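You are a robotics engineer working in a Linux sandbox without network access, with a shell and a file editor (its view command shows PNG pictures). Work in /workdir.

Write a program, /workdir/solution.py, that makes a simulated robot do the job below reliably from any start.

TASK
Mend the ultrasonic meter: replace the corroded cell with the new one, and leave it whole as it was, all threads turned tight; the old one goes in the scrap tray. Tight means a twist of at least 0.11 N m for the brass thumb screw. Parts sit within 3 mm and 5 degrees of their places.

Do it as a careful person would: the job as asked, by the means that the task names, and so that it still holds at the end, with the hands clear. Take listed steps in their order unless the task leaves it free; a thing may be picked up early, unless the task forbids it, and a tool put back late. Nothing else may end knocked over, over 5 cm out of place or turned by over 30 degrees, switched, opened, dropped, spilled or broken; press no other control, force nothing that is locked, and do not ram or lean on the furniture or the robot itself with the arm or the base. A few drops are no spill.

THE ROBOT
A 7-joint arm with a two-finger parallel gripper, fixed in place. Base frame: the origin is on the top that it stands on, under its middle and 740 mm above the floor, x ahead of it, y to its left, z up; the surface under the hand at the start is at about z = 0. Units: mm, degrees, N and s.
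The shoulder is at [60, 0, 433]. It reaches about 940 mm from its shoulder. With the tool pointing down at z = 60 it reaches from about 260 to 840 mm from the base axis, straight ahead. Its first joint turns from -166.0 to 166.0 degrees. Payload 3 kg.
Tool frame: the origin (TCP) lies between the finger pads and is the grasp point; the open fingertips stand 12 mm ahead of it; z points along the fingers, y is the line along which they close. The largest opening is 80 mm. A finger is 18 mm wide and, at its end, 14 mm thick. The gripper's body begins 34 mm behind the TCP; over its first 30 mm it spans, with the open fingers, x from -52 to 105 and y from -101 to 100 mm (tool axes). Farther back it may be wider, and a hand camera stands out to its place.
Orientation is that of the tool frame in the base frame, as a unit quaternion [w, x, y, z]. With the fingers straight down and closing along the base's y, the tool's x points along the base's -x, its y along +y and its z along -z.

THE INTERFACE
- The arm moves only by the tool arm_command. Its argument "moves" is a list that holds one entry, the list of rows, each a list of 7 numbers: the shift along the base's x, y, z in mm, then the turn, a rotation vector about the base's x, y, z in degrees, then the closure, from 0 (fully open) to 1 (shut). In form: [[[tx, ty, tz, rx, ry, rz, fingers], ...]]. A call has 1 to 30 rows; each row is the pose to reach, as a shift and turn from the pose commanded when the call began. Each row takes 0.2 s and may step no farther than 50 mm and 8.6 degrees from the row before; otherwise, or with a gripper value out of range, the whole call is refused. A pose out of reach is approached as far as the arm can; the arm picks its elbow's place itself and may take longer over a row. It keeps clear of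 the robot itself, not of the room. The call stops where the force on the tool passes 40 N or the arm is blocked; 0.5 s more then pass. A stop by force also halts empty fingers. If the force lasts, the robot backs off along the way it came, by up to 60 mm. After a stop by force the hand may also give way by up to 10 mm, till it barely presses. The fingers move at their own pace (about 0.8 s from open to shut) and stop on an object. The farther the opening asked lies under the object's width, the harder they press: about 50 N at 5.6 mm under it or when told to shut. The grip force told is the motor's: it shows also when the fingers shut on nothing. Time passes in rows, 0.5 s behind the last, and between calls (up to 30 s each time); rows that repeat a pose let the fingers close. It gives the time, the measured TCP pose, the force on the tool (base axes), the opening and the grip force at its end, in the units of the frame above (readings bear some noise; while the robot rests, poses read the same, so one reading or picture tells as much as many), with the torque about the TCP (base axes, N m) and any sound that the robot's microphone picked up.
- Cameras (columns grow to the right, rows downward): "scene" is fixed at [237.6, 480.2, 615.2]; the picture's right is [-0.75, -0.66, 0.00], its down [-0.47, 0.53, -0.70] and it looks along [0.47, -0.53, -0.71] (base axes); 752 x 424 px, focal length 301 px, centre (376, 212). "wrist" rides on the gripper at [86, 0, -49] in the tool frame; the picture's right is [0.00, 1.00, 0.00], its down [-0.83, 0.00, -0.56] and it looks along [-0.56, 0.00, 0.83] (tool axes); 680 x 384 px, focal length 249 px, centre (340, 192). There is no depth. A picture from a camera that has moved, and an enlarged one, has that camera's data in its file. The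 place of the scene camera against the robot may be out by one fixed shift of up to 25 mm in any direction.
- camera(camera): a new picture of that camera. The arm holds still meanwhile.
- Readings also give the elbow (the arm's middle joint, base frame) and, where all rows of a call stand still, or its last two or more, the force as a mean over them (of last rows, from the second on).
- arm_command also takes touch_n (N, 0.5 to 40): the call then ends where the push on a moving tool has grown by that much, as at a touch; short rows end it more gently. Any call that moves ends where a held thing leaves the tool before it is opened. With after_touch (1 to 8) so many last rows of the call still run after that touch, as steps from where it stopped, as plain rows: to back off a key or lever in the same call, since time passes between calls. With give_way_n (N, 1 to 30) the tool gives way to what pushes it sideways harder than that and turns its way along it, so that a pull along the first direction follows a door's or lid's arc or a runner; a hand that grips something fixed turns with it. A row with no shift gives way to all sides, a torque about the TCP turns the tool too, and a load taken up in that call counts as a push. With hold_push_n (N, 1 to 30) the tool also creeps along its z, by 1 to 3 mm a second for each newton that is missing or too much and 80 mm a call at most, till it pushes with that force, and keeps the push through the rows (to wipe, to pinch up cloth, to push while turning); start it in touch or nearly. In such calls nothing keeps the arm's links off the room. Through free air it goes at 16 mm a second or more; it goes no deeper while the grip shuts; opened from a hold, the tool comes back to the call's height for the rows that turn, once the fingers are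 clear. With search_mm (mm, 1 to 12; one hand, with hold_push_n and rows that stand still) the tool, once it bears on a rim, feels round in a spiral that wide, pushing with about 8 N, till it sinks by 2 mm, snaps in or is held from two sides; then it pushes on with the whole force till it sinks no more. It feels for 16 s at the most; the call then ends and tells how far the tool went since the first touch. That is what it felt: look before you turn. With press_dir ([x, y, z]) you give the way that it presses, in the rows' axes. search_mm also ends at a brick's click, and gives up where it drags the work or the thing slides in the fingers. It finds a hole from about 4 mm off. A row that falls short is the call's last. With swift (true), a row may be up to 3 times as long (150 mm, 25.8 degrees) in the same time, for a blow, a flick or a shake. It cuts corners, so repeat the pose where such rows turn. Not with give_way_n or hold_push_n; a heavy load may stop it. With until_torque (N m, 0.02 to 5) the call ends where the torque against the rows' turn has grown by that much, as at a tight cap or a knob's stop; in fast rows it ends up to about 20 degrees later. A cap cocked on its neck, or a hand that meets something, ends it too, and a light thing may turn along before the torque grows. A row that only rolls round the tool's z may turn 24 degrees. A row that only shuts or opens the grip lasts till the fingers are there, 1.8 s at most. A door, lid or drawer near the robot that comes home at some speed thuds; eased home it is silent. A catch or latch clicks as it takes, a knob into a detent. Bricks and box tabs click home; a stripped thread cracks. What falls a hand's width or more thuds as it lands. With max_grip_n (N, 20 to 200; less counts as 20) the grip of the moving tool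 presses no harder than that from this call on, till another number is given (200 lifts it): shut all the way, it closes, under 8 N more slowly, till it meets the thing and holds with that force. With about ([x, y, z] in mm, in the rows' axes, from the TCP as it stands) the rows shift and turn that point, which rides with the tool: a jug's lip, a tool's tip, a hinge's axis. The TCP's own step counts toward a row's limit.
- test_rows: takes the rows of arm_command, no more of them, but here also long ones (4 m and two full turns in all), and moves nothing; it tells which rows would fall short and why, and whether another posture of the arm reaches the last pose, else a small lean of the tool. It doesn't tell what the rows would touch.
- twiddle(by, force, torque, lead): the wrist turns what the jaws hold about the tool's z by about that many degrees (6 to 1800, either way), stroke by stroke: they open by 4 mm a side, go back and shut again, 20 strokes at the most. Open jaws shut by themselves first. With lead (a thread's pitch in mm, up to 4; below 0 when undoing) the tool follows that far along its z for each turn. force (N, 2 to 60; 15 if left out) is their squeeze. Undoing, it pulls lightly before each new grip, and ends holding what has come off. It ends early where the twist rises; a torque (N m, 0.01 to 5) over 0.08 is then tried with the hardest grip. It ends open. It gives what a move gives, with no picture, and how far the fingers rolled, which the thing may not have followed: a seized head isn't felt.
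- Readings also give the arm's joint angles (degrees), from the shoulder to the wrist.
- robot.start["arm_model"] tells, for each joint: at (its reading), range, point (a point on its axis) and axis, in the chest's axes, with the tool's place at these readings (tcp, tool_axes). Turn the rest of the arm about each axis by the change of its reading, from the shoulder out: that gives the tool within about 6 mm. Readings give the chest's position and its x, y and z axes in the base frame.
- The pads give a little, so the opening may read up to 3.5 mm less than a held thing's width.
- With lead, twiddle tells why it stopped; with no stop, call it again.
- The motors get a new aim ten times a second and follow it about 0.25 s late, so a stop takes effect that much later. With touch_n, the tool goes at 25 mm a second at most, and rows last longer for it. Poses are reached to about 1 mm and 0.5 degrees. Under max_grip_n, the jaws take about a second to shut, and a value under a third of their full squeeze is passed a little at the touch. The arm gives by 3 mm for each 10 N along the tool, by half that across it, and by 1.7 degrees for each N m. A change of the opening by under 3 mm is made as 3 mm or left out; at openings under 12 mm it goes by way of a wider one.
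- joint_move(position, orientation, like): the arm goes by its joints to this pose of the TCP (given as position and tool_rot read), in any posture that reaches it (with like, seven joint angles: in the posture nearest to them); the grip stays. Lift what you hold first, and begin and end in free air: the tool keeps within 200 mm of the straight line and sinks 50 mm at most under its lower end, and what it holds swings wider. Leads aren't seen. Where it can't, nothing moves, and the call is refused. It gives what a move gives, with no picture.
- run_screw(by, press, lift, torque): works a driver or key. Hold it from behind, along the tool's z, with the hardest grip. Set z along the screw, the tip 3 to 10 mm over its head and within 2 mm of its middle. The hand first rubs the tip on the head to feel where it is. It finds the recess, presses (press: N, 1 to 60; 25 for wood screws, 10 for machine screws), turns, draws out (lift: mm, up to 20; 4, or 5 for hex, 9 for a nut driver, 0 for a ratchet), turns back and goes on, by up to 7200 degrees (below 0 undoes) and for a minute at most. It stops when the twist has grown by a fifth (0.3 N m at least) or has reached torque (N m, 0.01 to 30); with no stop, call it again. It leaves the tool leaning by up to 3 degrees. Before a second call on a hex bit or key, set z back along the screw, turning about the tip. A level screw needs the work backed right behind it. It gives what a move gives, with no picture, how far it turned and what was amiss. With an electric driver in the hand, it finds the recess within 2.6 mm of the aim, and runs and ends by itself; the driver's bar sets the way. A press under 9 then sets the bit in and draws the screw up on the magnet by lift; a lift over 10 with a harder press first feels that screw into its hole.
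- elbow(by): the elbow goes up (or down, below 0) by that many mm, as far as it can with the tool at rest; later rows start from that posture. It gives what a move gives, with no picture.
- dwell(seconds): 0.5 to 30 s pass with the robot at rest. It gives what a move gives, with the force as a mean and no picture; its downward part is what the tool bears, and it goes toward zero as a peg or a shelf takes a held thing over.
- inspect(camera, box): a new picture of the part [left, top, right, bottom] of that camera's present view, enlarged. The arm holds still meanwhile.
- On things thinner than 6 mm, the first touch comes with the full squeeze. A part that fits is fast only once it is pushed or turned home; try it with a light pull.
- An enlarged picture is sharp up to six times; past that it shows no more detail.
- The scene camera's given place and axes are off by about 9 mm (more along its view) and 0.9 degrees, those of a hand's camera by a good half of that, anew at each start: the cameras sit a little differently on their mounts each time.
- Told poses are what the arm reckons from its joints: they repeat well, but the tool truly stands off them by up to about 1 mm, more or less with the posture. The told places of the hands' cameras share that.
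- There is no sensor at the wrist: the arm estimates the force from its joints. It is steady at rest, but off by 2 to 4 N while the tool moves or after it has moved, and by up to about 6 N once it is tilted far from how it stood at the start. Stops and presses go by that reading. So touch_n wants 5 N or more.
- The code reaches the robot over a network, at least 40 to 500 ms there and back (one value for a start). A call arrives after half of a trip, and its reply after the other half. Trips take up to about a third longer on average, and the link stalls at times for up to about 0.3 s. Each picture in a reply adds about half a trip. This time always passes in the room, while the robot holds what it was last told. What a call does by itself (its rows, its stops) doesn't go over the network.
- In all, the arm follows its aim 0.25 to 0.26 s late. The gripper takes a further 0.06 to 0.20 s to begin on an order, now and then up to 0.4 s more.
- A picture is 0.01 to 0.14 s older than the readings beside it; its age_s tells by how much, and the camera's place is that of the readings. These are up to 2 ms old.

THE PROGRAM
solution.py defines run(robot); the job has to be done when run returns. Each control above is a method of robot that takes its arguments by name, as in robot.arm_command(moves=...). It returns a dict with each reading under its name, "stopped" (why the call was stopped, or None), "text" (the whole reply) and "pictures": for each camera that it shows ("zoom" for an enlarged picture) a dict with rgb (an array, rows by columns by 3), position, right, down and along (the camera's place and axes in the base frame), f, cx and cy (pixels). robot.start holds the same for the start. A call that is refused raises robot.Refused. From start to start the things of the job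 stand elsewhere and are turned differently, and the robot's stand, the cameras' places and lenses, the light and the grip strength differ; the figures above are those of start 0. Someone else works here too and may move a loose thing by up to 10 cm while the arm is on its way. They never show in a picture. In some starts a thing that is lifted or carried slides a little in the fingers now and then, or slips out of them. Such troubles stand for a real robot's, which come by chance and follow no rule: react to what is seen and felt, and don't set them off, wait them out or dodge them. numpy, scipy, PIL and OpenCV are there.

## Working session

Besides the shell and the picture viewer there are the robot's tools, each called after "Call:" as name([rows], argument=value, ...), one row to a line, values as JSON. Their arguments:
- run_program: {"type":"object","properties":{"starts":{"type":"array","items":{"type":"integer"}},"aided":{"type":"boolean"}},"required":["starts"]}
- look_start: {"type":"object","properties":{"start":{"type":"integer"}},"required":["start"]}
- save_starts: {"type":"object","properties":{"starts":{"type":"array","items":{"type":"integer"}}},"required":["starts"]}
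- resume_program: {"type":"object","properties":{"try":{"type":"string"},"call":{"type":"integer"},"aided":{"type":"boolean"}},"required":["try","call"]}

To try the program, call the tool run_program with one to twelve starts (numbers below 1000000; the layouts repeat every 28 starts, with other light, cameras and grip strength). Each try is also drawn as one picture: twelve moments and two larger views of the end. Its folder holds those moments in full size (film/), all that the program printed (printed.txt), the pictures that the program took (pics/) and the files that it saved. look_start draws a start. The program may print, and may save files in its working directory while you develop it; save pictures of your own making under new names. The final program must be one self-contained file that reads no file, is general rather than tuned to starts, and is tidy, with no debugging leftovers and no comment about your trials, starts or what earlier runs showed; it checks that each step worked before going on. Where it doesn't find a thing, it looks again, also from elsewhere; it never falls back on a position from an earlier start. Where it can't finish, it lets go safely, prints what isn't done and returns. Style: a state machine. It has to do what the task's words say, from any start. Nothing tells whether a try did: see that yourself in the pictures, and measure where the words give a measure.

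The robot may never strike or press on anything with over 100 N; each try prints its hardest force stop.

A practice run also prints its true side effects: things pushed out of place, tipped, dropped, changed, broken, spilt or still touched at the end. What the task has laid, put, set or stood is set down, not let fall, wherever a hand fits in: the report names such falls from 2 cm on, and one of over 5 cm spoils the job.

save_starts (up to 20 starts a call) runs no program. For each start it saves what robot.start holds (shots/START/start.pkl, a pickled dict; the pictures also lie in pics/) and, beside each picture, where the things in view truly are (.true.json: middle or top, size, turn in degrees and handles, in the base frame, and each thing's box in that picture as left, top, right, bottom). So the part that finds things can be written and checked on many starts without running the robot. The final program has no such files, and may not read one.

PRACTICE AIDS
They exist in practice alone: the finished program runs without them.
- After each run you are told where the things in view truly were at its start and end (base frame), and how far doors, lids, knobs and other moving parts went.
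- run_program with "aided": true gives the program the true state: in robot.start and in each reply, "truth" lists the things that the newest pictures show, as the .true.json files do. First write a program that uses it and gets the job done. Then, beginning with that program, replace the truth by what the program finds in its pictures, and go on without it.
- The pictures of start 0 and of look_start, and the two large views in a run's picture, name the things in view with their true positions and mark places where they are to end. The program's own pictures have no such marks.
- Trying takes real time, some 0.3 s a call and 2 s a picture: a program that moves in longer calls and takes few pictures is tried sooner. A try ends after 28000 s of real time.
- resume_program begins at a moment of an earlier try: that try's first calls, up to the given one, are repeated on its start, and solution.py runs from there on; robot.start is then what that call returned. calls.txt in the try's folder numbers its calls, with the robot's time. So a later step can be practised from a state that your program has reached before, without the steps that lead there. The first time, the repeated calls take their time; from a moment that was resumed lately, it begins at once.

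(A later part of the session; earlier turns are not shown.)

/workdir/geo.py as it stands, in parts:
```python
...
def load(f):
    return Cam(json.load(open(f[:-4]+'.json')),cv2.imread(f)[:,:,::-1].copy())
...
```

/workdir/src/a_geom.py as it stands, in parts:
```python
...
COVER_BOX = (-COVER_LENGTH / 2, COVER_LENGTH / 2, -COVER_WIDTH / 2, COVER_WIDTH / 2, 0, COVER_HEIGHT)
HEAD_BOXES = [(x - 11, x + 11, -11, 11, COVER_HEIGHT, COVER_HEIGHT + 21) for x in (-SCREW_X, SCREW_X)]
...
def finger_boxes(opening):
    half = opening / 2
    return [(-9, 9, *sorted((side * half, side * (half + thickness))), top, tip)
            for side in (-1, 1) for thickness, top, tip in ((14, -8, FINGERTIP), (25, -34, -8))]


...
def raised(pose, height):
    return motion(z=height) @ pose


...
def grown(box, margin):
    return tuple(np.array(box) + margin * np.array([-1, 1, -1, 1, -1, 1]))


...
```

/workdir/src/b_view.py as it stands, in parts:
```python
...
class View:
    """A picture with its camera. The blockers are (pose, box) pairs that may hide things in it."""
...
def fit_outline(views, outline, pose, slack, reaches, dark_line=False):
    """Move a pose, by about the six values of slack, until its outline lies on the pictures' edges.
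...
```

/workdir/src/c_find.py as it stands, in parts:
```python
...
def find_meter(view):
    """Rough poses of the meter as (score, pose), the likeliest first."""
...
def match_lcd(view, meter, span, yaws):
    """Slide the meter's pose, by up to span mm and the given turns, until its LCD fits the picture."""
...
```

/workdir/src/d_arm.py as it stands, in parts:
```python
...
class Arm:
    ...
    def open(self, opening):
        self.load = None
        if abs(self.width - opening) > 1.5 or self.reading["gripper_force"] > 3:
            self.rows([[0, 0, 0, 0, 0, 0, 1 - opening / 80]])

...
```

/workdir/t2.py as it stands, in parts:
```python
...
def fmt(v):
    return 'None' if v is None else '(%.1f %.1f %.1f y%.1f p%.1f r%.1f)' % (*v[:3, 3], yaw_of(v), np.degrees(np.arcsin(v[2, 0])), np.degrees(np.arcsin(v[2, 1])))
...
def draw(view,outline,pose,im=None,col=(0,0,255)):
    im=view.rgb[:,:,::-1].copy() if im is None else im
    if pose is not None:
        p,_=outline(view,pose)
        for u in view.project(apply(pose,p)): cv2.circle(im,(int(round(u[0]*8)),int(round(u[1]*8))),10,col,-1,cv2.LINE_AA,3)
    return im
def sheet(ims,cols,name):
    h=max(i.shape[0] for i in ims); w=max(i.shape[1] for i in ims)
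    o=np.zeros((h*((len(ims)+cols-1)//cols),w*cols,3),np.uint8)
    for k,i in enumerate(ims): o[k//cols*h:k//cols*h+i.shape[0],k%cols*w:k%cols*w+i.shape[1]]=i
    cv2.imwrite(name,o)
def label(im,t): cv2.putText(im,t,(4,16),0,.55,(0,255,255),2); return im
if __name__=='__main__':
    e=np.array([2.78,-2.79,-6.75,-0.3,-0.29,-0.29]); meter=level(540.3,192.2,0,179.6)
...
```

View /workdir/pics/t.png

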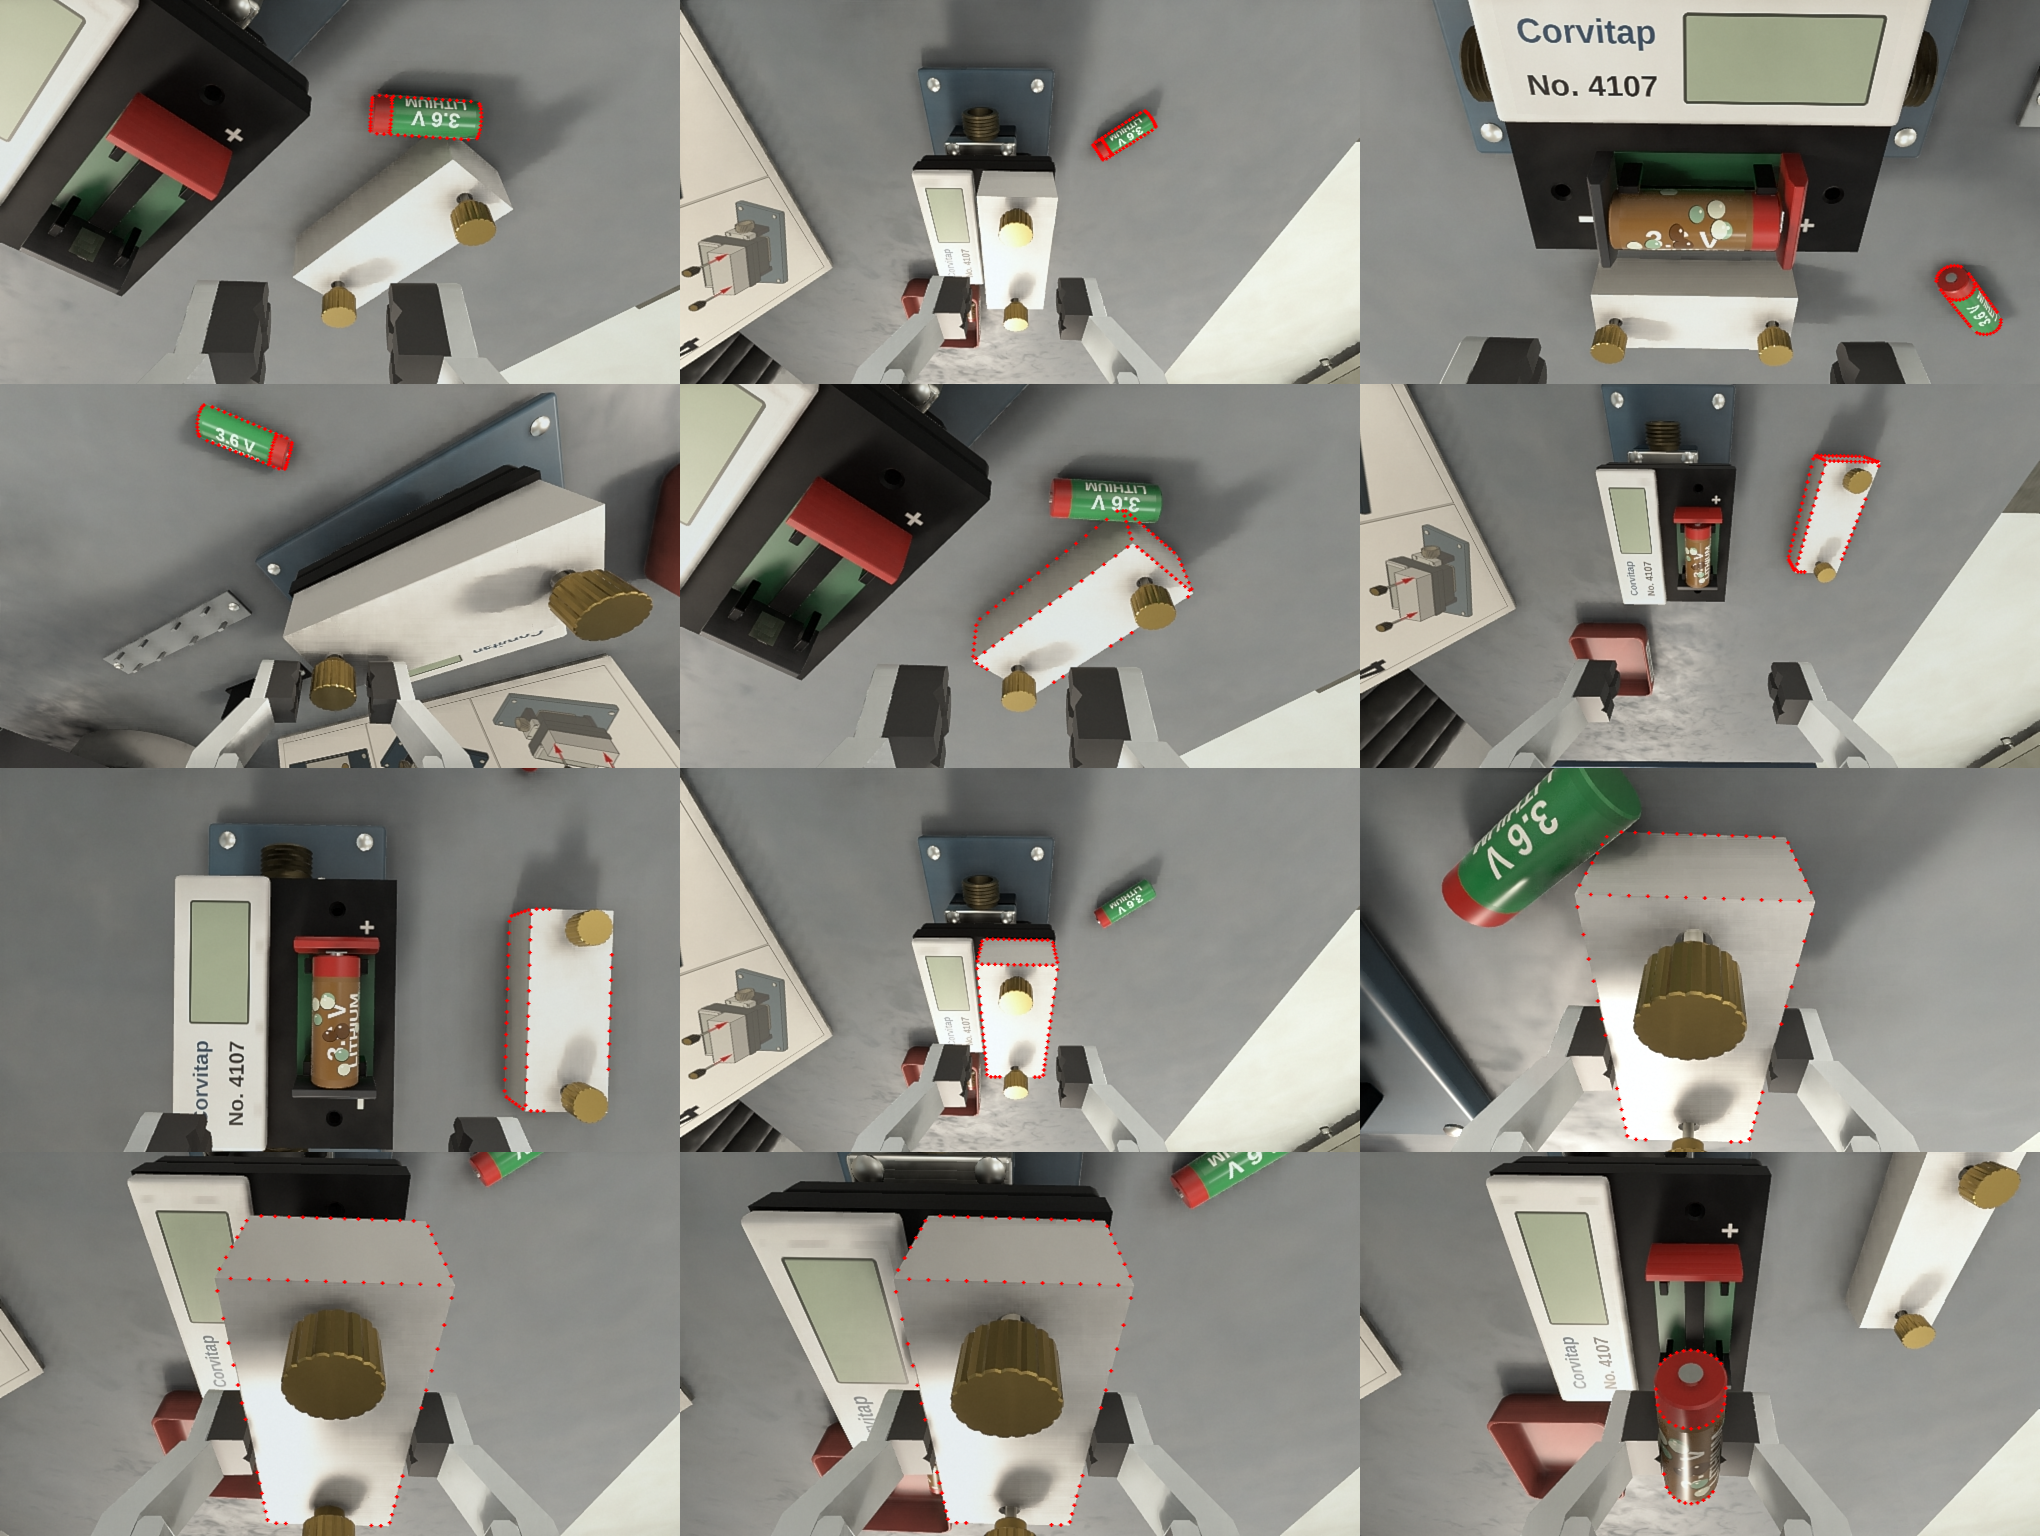

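```bash
cd /workdir && cat >> t2.py <<'E'
def load_run(d):
    r=pickle.load(open(d+'/rec.pkl','rb')); fs=sorted(f for f in glob.glob(d+'/pics/*.png') if not f.split('/')[-1].startswith('000'))
    assert len(fs)==len(r['rec']),(len(fs),len(r['rec']))
    for f,x in zip(fs,r['rec']): x['file']=f
    return r
def tool_of(reading):
    w,x,y,z=reading['tool_rot']; p=np.eye(4); p[:3,:3]=Rotation.from_quat([x,y,z,w]).as_matrix(); p[:3,3]=reading['position']; return p
def view_of(r,x):
    p=dict(x['pic']); p['rgb']=cv2.imread(x['file'])[:,:,::-1].copy(); tool=tool_of(x['reading'])
    if x['cam']=='scene': return View(p)
    return View(p,r['mount'],r['cast'],[(tool,grown(b,1)) for b in finger_boxes(x['reading']['grip_width'])])
def true_of(x,name):
    for t in x['truth'] or []:
        if name in t['name'] and 'centre' in t: return t
E
sed -i "s/^if __name__=='__main__':/if __name__=='__x__':/" t2.py
python3 - <<'E'
from t2 import *
r=load_run('runs/018_start0'); r7=load_run('runs/018_start7')
a=[x for x in r['rec'] if x['state']=='bin_old_cell'][:3]; b=[x for x in r7['rec'] if x['state']=='survey'][3:]+[x for x in r7['rec'] if x['state']=='fetch_cell'][:1]
sheet([label(view_of(q,x).rgb[:,:,::-1].copy(),x['file']) for q,xs in((r,a),(r7,b)) for x in xs],3,'pics/t.png')
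E
```

```text
(no output)
```

View /workdir/pics/t.png

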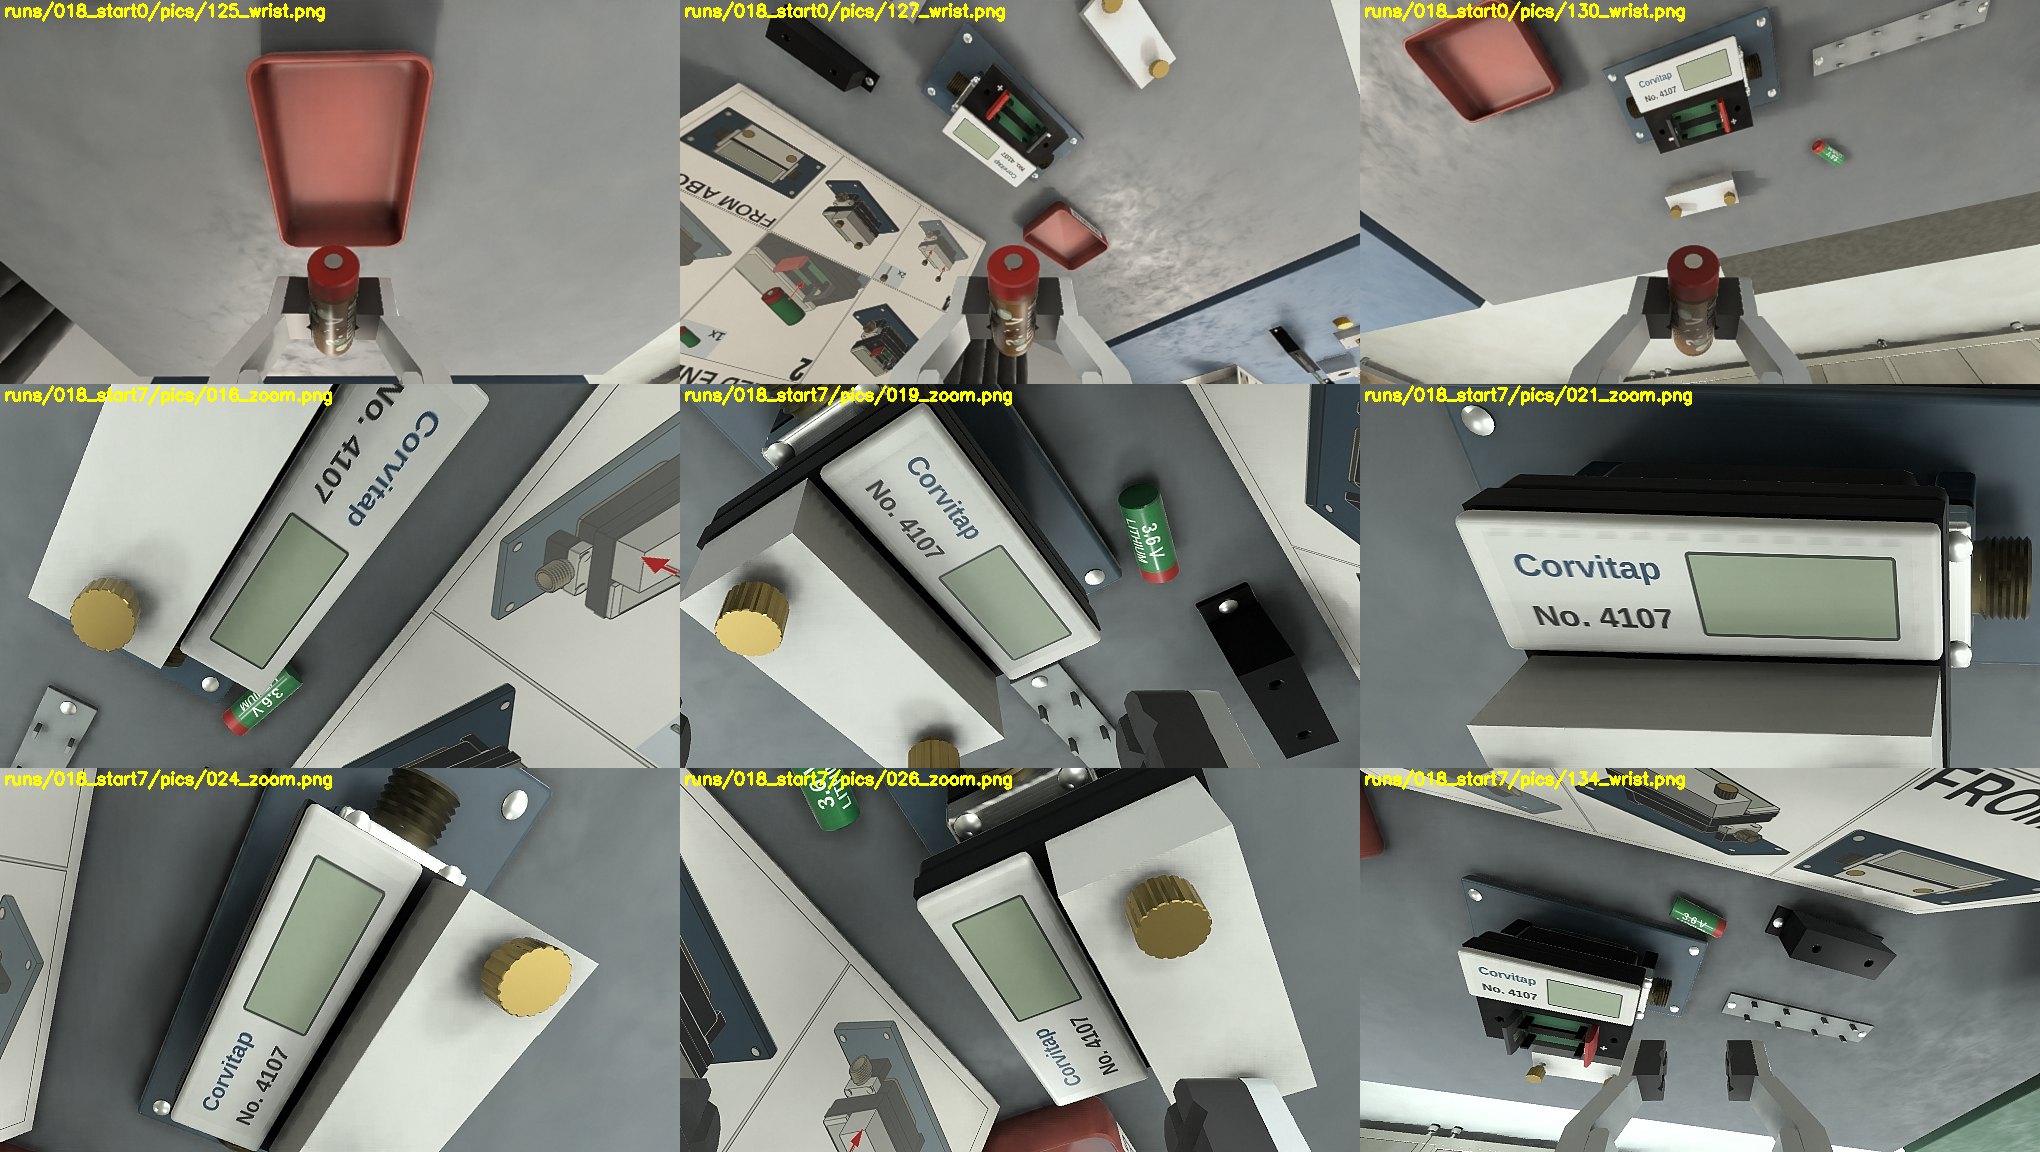

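```bash
cd /workdir && python3 - <<'E'
from t2 import *
r=load_run('runs/018_start7'); r['mount']=np.zeros(6)
xs=[x for x in r['rec'] if x['state']=='survey'][3:]
v=view_of(r,r['rec'][1]); m=find_meter(v)[0][1]; print(fmt(m))
ims=[]
for x in xs:
    v=view_of(r,x); v.blockers+=[(raised(m,78),b) for b in [grown(COVER_BOX,1)]+HEAD_BOXES]
    rough=match_lcd(v,m,26,np.arange(-6,6.1,1.5)); im=draw(v,lcd_outline,rough,col=(255,0,0))
    p,sh=fit_outline([v],lcd_outline,rough,(5,5,8,1,1,3),(3,1.5,.8),dark_line=True); print(fmt(rough),fmt(p),sh); ims.append(draw(v,lcd_outline,p,im))
sheet(ims,3,'pics/t.png')
E
```

```text
(111.6 589.3 0.0 y-135.0 p0.0 r0.0)
(95.7 588.9 0.0 y-135.0 p0.0 r0.0) (95.5 588.7 -6.1 y-135.2 p-0.1 r-0.0) 0.38461538461538464
(104.2 590.3 0.0 y-135.0 p0.0 r0.0) (98.9 587.7 -5.5 y-135.1 p0.2 r0.1) 1.0
(103.5 589.6 0.0 y-135.0 p0.0 r0.0) (101.0 592.7 -6.1 y-135.0 p0.2 r-0.2) 1.0
(109.5 592.1 0.0 y-135.0 p0.0 r0.0) (108.6 593.4 -6.2 y-135.0 p-0.1 r-0.0) 1.0
(101.7 592.1 0.0 y-135.0 p0.0 r0.0) (103.1 593.7 -4.6 y-134.8 p0.4 r-0.1) 0.3793103448275862
```

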